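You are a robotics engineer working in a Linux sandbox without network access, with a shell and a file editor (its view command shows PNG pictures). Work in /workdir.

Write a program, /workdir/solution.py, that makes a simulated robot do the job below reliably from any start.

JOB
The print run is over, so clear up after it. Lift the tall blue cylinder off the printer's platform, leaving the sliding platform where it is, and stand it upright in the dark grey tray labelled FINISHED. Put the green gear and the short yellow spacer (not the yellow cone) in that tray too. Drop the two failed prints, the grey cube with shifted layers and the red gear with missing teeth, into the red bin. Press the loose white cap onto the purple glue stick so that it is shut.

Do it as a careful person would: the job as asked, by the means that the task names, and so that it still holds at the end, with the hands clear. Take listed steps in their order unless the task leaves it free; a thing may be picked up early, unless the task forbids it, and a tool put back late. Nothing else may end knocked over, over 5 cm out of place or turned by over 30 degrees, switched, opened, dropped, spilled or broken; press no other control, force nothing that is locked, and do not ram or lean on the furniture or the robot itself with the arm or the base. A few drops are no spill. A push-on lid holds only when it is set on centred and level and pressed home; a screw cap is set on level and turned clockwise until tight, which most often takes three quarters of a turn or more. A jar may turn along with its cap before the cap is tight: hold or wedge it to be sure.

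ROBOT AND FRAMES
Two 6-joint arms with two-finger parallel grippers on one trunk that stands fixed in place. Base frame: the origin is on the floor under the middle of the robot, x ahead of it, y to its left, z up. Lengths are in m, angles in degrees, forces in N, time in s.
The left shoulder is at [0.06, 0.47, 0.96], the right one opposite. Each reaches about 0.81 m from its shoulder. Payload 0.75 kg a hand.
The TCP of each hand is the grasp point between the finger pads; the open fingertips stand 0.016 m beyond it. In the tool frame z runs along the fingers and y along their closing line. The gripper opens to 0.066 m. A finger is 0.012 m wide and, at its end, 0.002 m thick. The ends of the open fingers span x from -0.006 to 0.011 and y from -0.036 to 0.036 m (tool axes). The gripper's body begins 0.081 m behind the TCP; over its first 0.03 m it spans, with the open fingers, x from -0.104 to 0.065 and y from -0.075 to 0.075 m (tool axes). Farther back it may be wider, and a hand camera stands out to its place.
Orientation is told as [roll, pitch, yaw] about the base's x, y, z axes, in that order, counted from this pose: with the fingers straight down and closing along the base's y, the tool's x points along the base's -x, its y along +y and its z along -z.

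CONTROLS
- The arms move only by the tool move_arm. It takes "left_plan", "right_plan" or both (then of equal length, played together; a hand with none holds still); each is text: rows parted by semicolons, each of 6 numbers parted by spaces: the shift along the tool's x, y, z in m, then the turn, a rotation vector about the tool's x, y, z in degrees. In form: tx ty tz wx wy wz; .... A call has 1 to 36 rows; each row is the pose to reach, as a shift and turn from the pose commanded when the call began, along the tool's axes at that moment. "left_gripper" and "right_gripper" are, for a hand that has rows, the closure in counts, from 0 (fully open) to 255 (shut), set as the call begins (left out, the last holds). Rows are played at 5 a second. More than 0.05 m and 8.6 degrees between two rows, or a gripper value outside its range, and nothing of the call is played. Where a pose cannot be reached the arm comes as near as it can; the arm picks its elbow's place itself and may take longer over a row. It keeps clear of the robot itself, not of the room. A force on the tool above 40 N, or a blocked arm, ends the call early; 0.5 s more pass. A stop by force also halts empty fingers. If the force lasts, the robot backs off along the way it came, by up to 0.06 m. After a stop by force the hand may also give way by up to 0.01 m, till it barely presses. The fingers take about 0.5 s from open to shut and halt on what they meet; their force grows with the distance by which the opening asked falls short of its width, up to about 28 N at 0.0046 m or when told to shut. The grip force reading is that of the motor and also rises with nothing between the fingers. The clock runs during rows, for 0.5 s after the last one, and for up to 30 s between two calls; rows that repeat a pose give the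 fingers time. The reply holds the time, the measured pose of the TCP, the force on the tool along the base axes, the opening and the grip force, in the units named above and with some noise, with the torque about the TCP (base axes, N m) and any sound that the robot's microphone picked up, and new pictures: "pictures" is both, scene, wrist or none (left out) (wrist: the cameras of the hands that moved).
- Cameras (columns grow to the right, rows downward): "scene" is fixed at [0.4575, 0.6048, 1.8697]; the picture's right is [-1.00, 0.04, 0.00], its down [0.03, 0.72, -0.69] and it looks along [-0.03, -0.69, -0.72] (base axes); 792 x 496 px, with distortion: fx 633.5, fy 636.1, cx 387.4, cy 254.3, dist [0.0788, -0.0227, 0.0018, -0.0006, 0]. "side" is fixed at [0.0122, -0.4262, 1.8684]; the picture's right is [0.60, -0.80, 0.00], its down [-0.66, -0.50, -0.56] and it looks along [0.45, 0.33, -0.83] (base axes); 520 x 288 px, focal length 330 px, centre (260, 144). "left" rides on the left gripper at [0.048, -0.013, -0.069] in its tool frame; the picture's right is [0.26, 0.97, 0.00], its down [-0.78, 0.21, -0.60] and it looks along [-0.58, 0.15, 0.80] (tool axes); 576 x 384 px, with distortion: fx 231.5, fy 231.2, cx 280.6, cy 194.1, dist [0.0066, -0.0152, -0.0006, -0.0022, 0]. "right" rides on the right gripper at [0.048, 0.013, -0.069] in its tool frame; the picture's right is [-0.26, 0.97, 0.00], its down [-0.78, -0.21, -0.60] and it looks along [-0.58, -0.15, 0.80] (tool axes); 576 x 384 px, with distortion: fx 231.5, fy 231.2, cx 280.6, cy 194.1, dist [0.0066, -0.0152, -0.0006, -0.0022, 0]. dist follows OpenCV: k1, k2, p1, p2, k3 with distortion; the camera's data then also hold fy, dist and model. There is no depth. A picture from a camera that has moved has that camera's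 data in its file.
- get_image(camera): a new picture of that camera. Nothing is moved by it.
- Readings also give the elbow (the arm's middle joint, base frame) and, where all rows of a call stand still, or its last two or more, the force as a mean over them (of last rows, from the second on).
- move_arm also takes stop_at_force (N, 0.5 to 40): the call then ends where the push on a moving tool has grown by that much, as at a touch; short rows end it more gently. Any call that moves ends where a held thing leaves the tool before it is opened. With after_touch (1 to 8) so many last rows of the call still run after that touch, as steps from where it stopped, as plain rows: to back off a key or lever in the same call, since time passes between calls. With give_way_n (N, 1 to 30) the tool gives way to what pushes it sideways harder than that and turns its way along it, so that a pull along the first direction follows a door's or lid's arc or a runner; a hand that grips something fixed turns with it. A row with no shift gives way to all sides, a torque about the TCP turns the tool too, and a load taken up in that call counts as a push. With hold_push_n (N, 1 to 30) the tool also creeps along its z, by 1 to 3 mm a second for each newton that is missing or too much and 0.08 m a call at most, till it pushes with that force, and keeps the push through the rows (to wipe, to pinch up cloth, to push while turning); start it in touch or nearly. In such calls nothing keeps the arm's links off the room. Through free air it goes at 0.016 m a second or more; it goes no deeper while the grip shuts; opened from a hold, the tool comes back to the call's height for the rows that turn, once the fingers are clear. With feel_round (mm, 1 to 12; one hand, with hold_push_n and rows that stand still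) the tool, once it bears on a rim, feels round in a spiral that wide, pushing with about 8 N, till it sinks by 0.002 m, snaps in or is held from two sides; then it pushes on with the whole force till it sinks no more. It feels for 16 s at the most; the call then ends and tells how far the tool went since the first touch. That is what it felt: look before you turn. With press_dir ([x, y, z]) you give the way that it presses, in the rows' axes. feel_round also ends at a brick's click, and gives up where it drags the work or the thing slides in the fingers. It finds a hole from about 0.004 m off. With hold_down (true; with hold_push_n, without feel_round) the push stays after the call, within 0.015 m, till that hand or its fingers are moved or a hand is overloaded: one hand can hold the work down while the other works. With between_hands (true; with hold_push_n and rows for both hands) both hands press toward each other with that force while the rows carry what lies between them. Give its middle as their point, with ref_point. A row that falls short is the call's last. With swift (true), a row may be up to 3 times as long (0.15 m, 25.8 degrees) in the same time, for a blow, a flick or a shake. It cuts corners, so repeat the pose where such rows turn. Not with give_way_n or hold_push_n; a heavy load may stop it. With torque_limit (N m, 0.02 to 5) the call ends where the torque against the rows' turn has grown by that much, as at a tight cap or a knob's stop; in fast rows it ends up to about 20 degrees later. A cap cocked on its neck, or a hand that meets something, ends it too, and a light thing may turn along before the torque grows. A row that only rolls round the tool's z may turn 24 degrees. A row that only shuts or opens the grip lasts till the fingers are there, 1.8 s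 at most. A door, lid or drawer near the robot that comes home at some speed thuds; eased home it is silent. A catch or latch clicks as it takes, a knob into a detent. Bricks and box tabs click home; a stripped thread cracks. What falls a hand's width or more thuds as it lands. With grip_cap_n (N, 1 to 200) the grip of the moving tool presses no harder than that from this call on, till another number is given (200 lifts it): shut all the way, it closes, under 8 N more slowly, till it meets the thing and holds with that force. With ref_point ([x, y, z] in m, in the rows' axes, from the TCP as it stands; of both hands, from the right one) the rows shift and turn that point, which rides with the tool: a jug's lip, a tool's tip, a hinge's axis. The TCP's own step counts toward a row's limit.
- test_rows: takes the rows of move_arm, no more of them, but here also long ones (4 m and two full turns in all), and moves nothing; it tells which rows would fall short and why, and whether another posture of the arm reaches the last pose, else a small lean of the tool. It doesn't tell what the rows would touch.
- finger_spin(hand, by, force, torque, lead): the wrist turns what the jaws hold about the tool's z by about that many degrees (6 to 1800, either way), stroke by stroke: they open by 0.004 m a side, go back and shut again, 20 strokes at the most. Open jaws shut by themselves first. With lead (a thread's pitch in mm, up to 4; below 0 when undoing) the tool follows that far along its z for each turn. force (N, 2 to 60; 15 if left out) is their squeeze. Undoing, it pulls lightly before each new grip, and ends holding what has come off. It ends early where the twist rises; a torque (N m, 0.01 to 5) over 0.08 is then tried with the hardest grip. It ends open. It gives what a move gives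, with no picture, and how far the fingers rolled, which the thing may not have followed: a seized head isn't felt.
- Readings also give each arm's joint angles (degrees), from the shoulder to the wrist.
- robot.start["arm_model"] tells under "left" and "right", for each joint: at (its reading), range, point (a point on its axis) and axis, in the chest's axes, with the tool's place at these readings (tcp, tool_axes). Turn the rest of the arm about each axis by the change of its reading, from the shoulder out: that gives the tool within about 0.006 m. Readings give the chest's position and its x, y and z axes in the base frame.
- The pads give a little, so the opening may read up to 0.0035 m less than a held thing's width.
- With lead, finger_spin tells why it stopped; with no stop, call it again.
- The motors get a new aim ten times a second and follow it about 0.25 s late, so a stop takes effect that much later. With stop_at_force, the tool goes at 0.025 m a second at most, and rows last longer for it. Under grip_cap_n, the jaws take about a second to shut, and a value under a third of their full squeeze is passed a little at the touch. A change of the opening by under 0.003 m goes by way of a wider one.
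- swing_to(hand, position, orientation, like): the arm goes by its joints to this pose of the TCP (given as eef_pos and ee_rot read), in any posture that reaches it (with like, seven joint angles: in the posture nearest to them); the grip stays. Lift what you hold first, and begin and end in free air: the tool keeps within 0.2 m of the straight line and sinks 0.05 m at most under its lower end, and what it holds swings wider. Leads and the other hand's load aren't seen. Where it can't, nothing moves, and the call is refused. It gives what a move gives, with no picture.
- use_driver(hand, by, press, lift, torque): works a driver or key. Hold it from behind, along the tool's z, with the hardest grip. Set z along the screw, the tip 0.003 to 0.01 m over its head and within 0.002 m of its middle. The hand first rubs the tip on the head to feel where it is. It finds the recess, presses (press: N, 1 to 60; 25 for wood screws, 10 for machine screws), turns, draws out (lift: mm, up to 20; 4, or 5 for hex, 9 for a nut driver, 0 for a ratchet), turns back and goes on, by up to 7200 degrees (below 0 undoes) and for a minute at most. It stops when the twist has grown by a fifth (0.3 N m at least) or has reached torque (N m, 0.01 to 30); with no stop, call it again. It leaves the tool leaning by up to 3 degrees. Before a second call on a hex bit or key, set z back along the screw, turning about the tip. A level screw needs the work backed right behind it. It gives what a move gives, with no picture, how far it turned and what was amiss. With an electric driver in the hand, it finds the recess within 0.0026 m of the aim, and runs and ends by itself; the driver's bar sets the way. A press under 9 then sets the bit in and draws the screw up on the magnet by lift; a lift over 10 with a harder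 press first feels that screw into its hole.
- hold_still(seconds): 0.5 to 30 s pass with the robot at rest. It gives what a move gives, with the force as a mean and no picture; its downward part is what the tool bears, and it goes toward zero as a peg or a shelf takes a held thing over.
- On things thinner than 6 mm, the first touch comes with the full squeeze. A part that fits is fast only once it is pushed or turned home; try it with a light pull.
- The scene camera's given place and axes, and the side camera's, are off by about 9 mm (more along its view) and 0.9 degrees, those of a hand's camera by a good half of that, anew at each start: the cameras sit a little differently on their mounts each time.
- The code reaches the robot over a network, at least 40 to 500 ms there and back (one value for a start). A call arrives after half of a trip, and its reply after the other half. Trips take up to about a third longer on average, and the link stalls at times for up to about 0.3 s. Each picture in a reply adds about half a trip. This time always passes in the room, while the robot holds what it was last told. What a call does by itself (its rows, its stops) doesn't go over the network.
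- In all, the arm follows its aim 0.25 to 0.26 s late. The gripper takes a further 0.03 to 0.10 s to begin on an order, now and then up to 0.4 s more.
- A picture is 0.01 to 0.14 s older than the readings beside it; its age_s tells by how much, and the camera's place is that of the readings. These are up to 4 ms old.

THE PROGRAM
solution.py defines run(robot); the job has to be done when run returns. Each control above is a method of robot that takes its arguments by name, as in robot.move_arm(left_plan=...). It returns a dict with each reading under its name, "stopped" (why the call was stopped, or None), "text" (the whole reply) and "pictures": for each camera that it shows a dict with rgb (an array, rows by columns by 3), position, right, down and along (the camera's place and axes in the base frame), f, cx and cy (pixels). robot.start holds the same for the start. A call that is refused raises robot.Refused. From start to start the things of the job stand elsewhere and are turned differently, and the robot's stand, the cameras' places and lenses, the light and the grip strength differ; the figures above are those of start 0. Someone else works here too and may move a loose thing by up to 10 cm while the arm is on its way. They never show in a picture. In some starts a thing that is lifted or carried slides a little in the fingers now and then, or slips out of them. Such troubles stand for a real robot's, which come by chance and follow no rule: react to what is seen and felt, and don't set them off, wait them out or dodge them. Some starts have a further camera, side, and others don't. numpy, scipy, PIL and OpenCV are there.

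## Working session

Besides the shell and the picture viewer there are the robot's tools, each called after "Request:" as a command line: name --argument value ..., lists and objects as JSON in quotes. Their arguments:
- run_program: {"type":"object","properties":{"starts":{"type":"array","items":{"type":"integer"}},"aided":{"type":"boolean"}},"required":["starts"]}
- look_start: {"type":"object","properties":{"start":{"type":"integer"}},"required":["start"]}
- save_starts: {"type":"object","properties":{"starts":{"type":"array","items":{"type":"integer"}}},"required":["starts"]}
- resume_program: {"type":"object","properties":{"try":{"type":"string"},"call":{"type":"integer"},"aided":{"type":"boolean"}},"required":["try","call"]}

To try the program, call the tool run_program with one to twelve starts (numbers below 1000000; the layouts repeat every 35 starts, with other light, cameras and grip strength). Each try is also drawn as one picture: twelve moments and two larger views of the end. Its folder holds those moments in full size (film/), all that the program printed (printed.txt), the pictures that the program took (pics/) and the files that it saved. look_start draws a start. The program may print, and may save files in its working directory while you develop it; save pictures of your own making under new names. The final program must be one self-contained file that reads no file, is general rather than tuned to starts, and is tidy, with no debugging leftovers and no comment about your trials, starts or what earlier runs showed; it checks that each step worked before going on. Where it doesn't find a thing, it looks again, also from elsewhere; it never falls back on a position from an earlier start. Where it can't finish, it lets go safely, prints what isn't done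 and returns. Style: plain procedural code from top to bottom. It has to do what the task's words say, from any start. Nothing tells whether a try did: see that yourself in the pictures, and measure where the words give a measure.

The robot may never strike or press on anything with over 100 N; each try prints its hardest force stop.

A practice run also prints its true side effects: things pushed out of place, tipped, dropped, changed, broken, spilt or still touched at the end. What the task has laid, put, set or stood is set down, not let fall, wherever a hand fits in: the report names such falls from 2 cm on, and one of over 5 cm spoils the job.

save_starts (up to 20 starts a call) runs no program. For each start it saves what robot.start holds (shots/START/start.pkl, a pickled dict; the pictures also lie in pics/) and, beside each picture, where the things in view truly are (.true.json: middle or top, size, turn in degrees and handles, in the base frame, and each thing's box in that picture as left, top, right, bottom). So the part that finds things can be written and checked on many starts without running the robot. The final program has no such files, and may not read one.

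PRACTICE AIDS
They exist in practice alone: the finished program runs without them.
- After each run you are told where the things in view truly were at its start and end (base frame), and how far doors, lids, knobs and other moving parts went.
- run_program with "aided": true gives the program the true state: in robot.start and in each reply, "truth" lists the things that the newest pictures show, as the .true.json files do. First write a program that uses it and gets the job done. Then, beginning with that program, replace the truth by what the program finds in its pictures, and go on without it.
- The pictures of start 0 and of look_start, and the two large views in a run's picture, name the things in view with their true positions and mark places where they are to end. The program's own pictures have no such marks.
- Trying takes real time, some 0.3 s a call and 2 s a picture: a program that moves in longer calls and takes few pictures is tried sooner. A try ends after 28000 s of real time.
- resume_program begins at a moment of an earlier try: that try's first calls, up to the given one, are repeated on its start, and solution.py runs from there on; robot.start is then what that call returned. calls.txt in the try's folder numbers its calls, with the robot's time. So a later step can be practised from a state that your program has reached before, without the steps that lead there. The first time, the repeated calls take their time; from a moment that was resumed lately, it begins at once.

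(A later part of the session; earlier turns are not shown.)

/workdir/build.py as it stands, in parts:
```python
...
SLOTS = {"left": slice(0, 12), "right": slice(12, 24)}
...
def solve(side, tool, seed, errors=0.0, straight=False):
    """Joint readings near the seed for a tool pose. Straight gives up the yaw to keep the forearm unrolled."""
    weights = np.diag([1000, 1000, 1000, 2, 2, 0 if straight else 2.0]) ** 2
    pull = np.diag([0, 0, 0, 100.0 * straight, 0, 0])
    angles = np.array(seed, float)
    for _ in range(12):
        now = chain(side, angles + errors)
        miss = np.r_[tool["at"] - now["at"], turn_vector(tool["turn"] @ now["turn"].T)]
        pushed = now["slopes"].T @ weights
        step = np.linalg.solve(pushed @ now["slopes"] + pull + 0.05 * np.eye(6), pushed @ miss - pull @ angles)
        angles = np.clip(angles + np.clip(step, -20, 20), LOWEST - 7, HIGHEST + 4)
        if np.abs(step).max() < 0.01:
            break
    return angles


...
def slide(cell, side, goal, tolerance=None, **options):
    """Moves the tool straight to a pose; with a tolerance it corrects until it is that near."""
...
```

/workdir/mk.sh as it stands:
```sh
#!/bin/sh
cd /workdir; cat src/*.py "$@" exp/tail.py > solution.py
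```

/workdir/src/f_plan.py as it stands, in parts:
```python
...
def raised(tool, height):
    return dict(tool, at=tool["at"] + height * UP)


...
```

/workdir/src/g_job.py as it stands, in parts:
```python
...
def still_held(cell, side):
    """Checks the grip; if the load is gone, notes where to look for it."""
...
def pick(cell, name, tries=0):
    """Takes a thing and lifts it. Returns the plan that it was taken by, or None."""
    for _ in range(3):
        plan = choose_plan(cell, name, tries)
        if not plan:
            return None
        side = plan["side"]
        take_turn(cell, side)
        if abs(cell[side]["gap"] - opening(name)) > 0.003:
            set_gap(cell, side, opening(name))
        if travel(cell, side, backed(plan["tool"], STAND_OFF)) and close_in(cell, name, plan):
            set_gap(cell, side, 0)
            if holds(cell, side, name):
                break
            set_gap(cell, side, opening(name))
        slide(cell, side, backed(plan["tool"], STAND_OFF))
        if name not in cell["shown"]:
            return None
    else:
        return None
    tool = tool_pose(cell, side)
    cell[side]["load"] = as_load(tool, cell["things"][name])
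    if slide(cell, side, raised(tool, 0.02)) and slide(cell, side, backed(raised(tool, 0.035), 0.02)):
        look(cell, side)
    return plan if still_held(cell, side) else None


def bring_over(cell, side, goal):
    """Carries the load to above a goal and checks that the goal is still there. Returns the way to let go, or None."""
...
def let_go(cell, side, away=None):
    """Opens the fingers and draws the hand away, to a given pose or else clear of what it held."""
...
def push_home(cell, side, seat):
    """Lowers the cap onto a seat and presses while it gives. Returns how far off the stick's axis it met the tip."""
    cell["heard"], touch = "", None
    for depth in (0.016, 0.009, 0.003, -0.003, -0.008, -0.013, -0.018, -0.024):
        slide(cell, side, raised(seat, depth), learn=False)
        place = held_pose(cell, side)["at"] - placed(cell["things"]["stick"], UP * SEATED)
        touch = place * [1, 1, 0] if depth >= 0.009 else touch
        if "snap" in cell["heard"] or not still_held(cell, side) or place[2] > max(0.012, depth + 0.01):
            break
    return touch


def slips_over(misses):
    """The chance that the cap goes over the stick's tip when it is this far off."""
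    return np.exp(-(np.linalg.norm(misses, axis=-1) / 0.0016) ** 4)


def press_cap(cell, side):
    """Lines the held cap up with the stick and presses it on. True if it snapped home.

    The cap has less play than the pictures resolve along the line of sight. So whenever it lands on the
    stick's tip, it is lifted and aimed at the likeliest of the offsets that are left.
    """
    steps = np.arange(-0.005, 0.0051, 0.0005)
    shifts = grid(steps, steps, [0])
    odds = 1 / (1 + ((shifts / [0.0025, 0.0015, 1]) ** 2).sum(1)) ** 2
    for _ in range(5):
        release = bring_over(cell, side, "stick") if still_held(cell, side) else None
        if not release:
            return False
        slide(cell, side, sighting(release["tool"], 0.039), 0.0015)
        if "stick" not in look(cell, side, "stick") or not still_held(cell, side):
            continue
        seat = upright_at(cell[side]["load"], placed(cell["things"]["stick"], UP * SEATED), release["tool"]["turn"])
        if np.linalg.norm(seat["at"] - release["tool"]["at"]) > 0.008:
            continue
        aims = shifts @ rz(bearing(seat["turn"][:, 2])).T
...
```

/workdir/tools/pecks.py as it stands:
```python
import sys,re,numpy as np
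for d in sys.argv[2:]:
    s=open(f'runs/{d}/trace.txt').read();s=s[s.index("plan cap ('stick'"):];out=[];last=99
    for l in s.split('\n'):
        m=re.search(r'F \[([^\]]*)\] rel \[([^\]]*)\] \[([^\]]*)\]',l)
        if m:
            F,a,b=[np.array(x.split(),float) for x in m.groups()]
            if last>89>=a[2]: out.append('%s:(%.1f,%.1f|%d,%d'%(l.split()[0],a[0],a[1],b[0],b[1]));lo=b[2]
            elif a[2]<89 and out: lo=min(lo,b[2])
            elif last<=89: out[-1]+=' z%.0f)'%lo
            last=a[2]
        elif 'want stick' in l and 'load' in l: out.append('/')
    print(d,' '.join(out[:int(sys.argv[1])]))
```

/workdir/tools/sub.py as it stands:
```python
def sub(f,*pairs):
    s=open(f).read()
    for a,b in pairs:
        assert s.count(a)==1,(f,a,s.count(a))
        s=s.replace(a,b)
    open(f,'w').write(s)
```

```bash
cd /workdir && python3 - <<'EOF'
import sys;sys.path.insert(0,'tools')
from sub import sub
sub('src/g_job.py',('''        touch = place * [1, 1, 0] if depth >= 0.009 else touch
''','''        touch = place * [1, 1, 0] if touch is None else touch
'''),
('''    stick's tip, it is lifted and aimed at the likeliest of the offsets that are left.
''','''    stick's tip, it is lifted, the stick is measured anew, and the likeliest of the offsets that are left is tried.
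'''),
('''    for _ in range(5):
        release = bring_over(cell, side, "stick") if still_held(cell, side) else None
''','''    for _ in range(12):
        release = bring_over(cell, side, "stick") if still_held(cell, side) else None
'''),
('''        for _ in range(3):
            aimed_seat = dict(seat, at=seat["at"] + aims[(slips_over(aims[:, None] - aims) @ odds).argmax()])
            if not slide(cell, side, raised(aimed_seat, 0.024), 0.001):
                break
            odds *= 1 - 0.85 * slips_over(aims - push_home(cell, side, aimed_seat))
            if "snap" in cell["heard"] and still_held(cell, side):
                slide(cell, side, aimed_seat, learn=False)
                let_go(cell, side)
                return True
            slide(cell, side, raised(aimed_seat, 0.028), learn=False)
            if not still_held(cell, side):
                return False
''','''        seat["at"] += aims[(slips_over(aims[:, None] - aims) @ odds).argmax()]
        if not slide(cell, side, raised(seat, 0.024), 0.001):
            continue
        odds *= 1 - 0.85 * slips_over(aims - push_home(cell, side, seat))
        if "snap" in cell["heard"] and still_held(cell, side):
            slide(cell, side, seat, learn=False)
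            let_go(cell, side)
            return True
        slide(cell, side, raised(seat, 0.028), learn=False)
        cell["spread"][SLOTS["stick"], SLOTS["stick"]] += np.diag([0.0015, 0.0015, 0, 0, 0, 0]) ** 2
'''))
EOF
./mk.sh; grep -B7 -A4 '## stop' runs/029_start2005/trace.txt | cut -c1-150; echo; grep -B3 -A3 '## stop' runs/029_start3035/trace.txt | cut -c1-150
```

```text
 90    slide True [ 452. -149.  961.] miss [-0.  -0.9 -0. ] 0.3 F [3. 0. 7.]
 91    gap 0.0 -> 31.0
 92    slide True [ 451. -149.  981.] miss [-0.2 -0.5  0.2] 0.3 F [ 3.  2. -9.]
 93    slide True [ 452. -161. 1012.] miss [-0.8  0.7 -1.4] 0.3 F [ -1.   1. -10.]
 94    see right want None   bin,cap,cub,red load [ 9.9  0.  18.4] [-5.8  3.   0.1] lean 0.5/1
 95   travel right True [ 540.  -69. 1111.] tilt 35 miss 4 q [40 38 30 -2 75  1]
 96   see right want bin OK [-5.1  2.9  0.6] bin,cub load [ 9.7  0.1 18.5] [-7.5  5.1 -0.8] lean 0.4/2
 97    ## stop stopped in row 3 (right hand): the force on the to
 97    !! stopped in row 3 (right hand): the force on the tool passed its limit at 40 N (the readings are from after the stop); the commanded pose is 
 97   slide False [ 546.  -65. 1086.] miss [-1.6 -0.7 -0.4] 0.4 F [11.  9.  7.]
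 98    !! heard: thud
 98   gap 36.0 -> 35.7

857   slide True [ 576.    8. 1029.] miss [0.8 0.2 0.7] 0.2 F [-16.  12.  -4.] rel [ 0.8  0.2 68.7] [ 0.   0.  68.5]
858   gap 55.6 -> 55.4
859   slide True [ 577.    8. 1070.] miss [ 0.6 -0.2 -0. ] 0.2 F [-27.  21. -13.]
860    ## stop stopped in row 4 (left hand): the force on the too
860    !! stopped in row 4 (left hand): the force on the tool passed its limit at 40 N (the readings are from after the stop); the commanded pose is n
860   slide False [ 560.   23. 1089.] miss [ 11.2 -10.3 -10.4] 0.2 F [-25.  20. -12.]
860   == confirm cap
```

Request:
run_program --starts '[2005,3027,3035]' --aided true

```text
start 2005: the program ran to its end; ended at 267 s after 172 calls; force stops 1, the hardest at 40 N; side effects: none; picture: runs/030_start2005/film.png
truly, at the start (base frame, m): cylinder middle [0.719, -0.282, 1.113], turned 90.0 degrees; finished tray top [0.56, -0.3, 0.944], turned 90.0 degrees; cube with shifted layers middle [0.458, -0.151, 0.952], turned -178.0 degrees; reject bin middle [0.58, -0.04, 1.002], turned 90.0 degrees; gear with missing teeth middle [0.391, -0.078, 0.948], turned 96.0 degrees; gear middle [0.375, -0.179, 0.948], turned 93.0 degrees; spacer middle [0.408, -0.37, 0.952], turned -144.0 degrees; glue stick middle [0.656, 0.079, 0.982], turned -130.0 degrees; finished tray middle [0.56, -0.3, 0.957], turned 90.0 degrees; cone middle [0.683, 0.535, 0.971], turned 136.0 degrees
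truly, at the end (base frame, m): cylinder middle [0.577, -0.25, 1.013], turned 96.0 degrees; finished tray top [0.559, -0.299, 0.944], turned 90.0 degrees; cube with shifted layers middle [0.562, -0.057, 0.956], turned 122.0 degrees; reject bin middle [0.58, -0.04, 1.002], turned 90.0 degrees; gear with missing teeth middle [0.501, -0.05, 0.952], turned 98.0 degrees; gear middle [0.54, -0.318, 0.952], turned 53.0 degrees; spacer middle [0.596, -0.332, 0.956], turned -142.0 degrees; glue stick middle [0.626, 0.097, 0.982], turned -132.0 degrees; finished tray middle [0.559, -0.299, 0.957], turned 90.0 degrees
truly, parts that move: bench scale tare button slides from 0 (shut) to 2 (open) mm: -0 at the start, -0 to -0 on the way, -0 at the end; print platform slides from 0 (shut) to 160 (open) mm: 0 at the start, 0 to 0 on the way, 0 at the end; upright cable chain slides from -2 (shut) to 168 (open) mm: 0.2 at the start, 0.2 to 0.2 on the way, 0.2 at the end; printer stop key slides from 0 (shut) to 3 (open) mm: -0 at the start, -0 to -0 on the way, -0 at the end; print head slides from -5 (shut) to 125 (open) mm: -0 at the start, -0 to -0 on the way, -0 at the end; printer heat key slides from 0 (shut) to 3 (open) mm: -0 at the start, -0 to -0 on the way, -0 at the end; printer park key slides from 0 (shut) to 3 (open) mm: -0 at the start, -0 to -0 on the way, -0 at the end; filament feed lever turns from 0 (shut) to 60 (open) degrees: -0 at the start, -0 to -0 on the way, -0 at the end
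All done.
calls 173 cpu 22 pics 59 92:stop stopped in row 3 (right hand): the force on the to; 113:moved cube [7. 9. 0.] tilt 0

start 3027: the program ran to its end; ended at 264 s after 151 calls; force stops 0; side effects: none; picture: runs/030_start3027/film.png
truly, at the start (base frame, m): cylinder middle [0.719, -0.382, 1.113], turned 90.0 degrees; finished tray top [0.56, -0.4, 0.944], turned 90.0 degrees; cube with shifted layers middle [0.393, -0.307, 0.952], turned 83.0 degrees; reject bin middle [0.58, -0.14, 1.002], turned 90.0 degrees; gear with missing teeth middle [0.399, -0.166, 0.948], turned 130.0 degrees; gear middle [0.382, -0.39, 0.948], turned 145.0 degrees; spacer middle [0.376, -0.473, 0.952], turned 46.0 degrees; glue stick middle [0.605, 0.127, 0.982], turned 141.0 degrees; finished tray middle [0.56, -0.4, 0.957], turned 90.0 degrees; cone middle [0.683, 0.435, 0.971], turned 136.0 degrees; star knob middle [0.683, 0.535, 0.958], turned 116.0 degrees
truly, at the end (base frame, m): cylinder middle [0.585, -0.354, 1.013], turned 94.0 degrees; finished tray top [0.56, -0.4, 0.944], turned 90.0 degrees; reject bin middle [0.58, -0.14, 1.002], turned 90.0 degrees; gear with missing teeth middle [0.508, -0.171, 0.952], turned 123.0 degrees; gear middle [0.538, -0.418, 0.952], turned 139.0 degrees; spacer middle [0.597, -0.442, 0.956], turned 41.0 degrees; glue stick middle [0.605, 0.129, 0.982], turned 141.0 degrees; finished tray middle [0.56, -0.4, 0.957], turned 90.0 degrees; cone middle [0.683, 0.435, 0.971], turned 136.0 degrees; star knob middle [0.683, 0.535, 0.958], turned 116.0 degrees
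truly, parts that move: bench scale tare button slides from 0 (shut) to 2 (open) mm: -0 at the start, -0 to -0 on the way, -0 at the end; print platform slides from 0 (shut) to 160 (open) mm: 0 at the start, 0 to 0 on the way, 0 at the end; print head slides from -5 (shut) to 125 (open) mm: -0 at the start, -0 to -0 on the way, -0 at the end; printer stop key slides from 0 (shut) to 3 (open) mm: -0 at the start, -0 to -0 on the way, -0 at the end; printer heat key slides from 0 (shut) to 3 (open) mm: -0 at the start, -0 to -0 on the way, -0 at the end; filament feed lever turns from 0 (shut) to 60 (open) degrees: -0 at the start, -0 to -0 on the way, -0 at the end; printer park key slides from 0 (shut) to 3 (open) mm: -0 at the start, -0 to -0 on the way, -0 at the end; printer gantry slides from 0 (shut) to 168 (open) mm: 0.5 at the start, 0.5 to 0.6 on the way, 0.6 at the end
All done.
calls 152 cpu 20 pics 54

start 3035: the program ran to its end; ended at 271 s after 172 calls; force stops 0; side effects: none; picture: runs/030_start3035/film.png
truly, at the start (base frame, m): cylinder middle [0.669, -0.382, 1.113], turned 90.0 degrees; finished tray top [0.51, -0.4, 0.944], turned 90.0 degrees; cube with shifted layers middle [0.348, -0.271, 0.952], turned 37.0 degrees; reject bin middle [0.53, -0.14, 1.002], turned 90.0 degrees; gear with missing teeth middle [0.352, -0.183, 0.948], turned -5.0 degrees; gear middle [0.373, -0.35, 0.948], turned 24.0 degrees; spacer middle [0.375, -0.529, 0.952], turned 153.0 degrees; glue stick middle [0.559, 0.028, 0.982], turned 118.0 degrees; finished tray middle [0.51, -0.4, 0.957], turned 90.0 degrees; cone middle [0.633, 0.435, 0.971], turned 136.0 degrees; star knob middle [0.633, 0.535, 0.958], turned 116.0 degrees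; print platform middle [0.689, -0.382, 1.036], slid to 0.0 (shut 0.0, open 0.16); sample tray middle [0.665, 0.485, 0.955], turned 87.0 degrees; gear middle [0.695, 0.435, 0.952], turned 162.0 degrees; test cube middle [0.695, 0.535, 0.956], turned 163.0 degrees
truly, at the end (base frame, m): cylinder middle [0.534, -0.349, 1.013], turned 96.0 degrees; finished tray top [0.51, -0.4, 0.944], turned 90.0 degrees; cube with shifted layers middle [0.561, -0.104, 0.958], turned -170.0 degrees; reject bin middle [0.53, -0.14, 1.002], turned 90.0 degrees; gear middle [0.489, -0.417, 0.952], turned 11.0 degrees; spacer middle [0.546, -0.431, 0.956], turned 173.0 degrees; glue stick middle [0.559, 0.029, 0.982], turned 118.0 degrees; finished tray middle [0.51, -0.4, 0.957], turned 90.0 degrees; cone middle [0.633, 0.435, 0.971], turned 136.0 degrees; star knob middle [0.633, 0.535, 0.958], turned 116.0 degrees; print platform middle [0.689, -0.382, 1.036], slid to 0.0 (shut 0.0, open 0.16); sample tray middle [0.665, 0.485, 0.955], turned 87.0 degrees
truly, parts that move: print platform slides from 0 (shut) to 160 (open) mm: 0 at the start, 0 to 0 on the way, 0 at the end; bench scale tare button slides from 0 (shut) to 2 (open) mm: -0 at the start, -0 to -0 on the way, -0 at the end; printer stop key slides from 0 (shut) to 3 (open) mm: -0 at the start, -0 to -0 on the way, -0 at the end; printer heat key slides from 0 (shut) to 3 (open) mm: -0 at the start, -0 to -0 on the way, -0 at the end; printer print key slides from 0 (shut) to 3 (open) mm: -0 at the start, -0 to -0 on the way, -0 at the end; printer home key slides from 0 (shut) to 3 (open) mm: -0 at the start, -0 to -0 on the way, -0 at the end; upright cable chain slides from -2 (shut) to 168 (open) mm: 0.2 at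 the start, 0.2 to 0.2 on the way, 0.2 at the end; print head slides from -5 (shut) to 125 (open) mm: -0 at the start, -0 to -0 on the way, -0 at the end
All done.
calls 173 cpu 19 pics 52 86:litter cube moved 8
```

```bash
cd /workdir && cp old/final_v1.py solution.py; python3 tools/pecks.py 24 $(cd runs; ls -d 030_*)
```

```text
030_start2005 / / 156:(0.6,0.3|0,0
030_start3027 / / 135:(0.6,-0.7|0,1
030_start3035 / / 131:(1.1,1.3|-1,3 z84) / / 145:(0.3,0.4|-2,2 z84) / / 158:(2.4,-1.1|0,0
```

```bash
cd /workdir && cat src/*.py > solution.py && cp solution.py old/final_v2.py && python3 tools/lint.py solution.py; awk 'length>120' solution.py; diff old/final_v1.py solution.py | grep -c '^[<>]'; sed -n '/^def push_home/,/^def is_done/p' solution.py
```

```text
unused globals {'run'}
38
def push_home(cell, side, seat):
    """Lowers the cap onto a seat and presses while it gives. Returns how far off the stick's axis it met the tip."""
    cell["heard"], touch = "", None
    for depth in (0.016, 0.009, 0.003, -0.003, -0.008, -0.013, -0.018, -0.024):
        slide(cell, side, raised(seat, depth), learn=False)
        place = held_pose(cell, side)["at"] - placed(cell["things"]["stick"], UP * SEATED)
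        touch = place * [1, 1, 0] if touch is None else touch
        if "snap" in cell["heard"] or not still_held(cell, side) or place[2] > max(0.012, depth + 0.01):
            break
    return touch


def slips_over(misses):
    """The chance that the cap goes over the stick's tip when it is this far off."""
    return np.exp(-(np.linalg.norm(misses, axis=-1) / 0.0016) ** 4)


def press_cap(cell, side):
    """Lines the held cap up with the stick and presses it on. True if it snapped home.

    The cap has less play than the pictures resolve along the line of sight. So whenever it lands on the
    stick's tip, it is lifted, the stick is measured anew, and the likeliest of the offsets that are left is tried.
    """
    steps = np.arange(-0.005, 0.0051, 0.0005)
    shifts = grid(steps, steps, [0])
    odds = 1 / (1 + ((shifts / [0.0025, 0.0015, 1]) ** 2).sum(1)) ** 2
    for _ in range(12):
        release = bring_over(cell, side, "stick") if still_held(cell, side) else None
        if not release:
            return False
        slide(cell, side, sighting(release["tool"], 0.039), 0.0015)
        if "stick" not in look(cell, side, "stick") or not still_held(cell, side):
            continue
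        seat = upright_at(cell[side]["load"], placed(cell["things"]["stick"], UP * SEATED), release["tool"]["turn"])
        if np.linalg.norm(seat["at"] - release["tool"]["at"]) > 0.008:
            continue
        aims = shifts @ rz(bearing(seat["turn"][:, 2])).T
        seat["at"] += aims[(slips_over(aims[:, None] - aims) @ odds).argmax()]
        if not slide(cell, side, raised(seat, 0.024), 0.001):
            continue
        odds *= 1 - 0.85 * slips_over(aims - push_home(cell, side, seat))
        if "snap" in cell["heard"] and still_held(cell, side):
            slide(cell, side, seat, learn=False)
            let_go(cell, side)
            return True
        slide(cell, side, raised(seat, 0.028), learn=False)
        cell["spread"][SLOTS["stick"], SLOTS["stick"]] += np.diag([0.0015, 0.0015, 0, 0, 0, 0]) ** 2
    return False


def is_done(cell, name):
```

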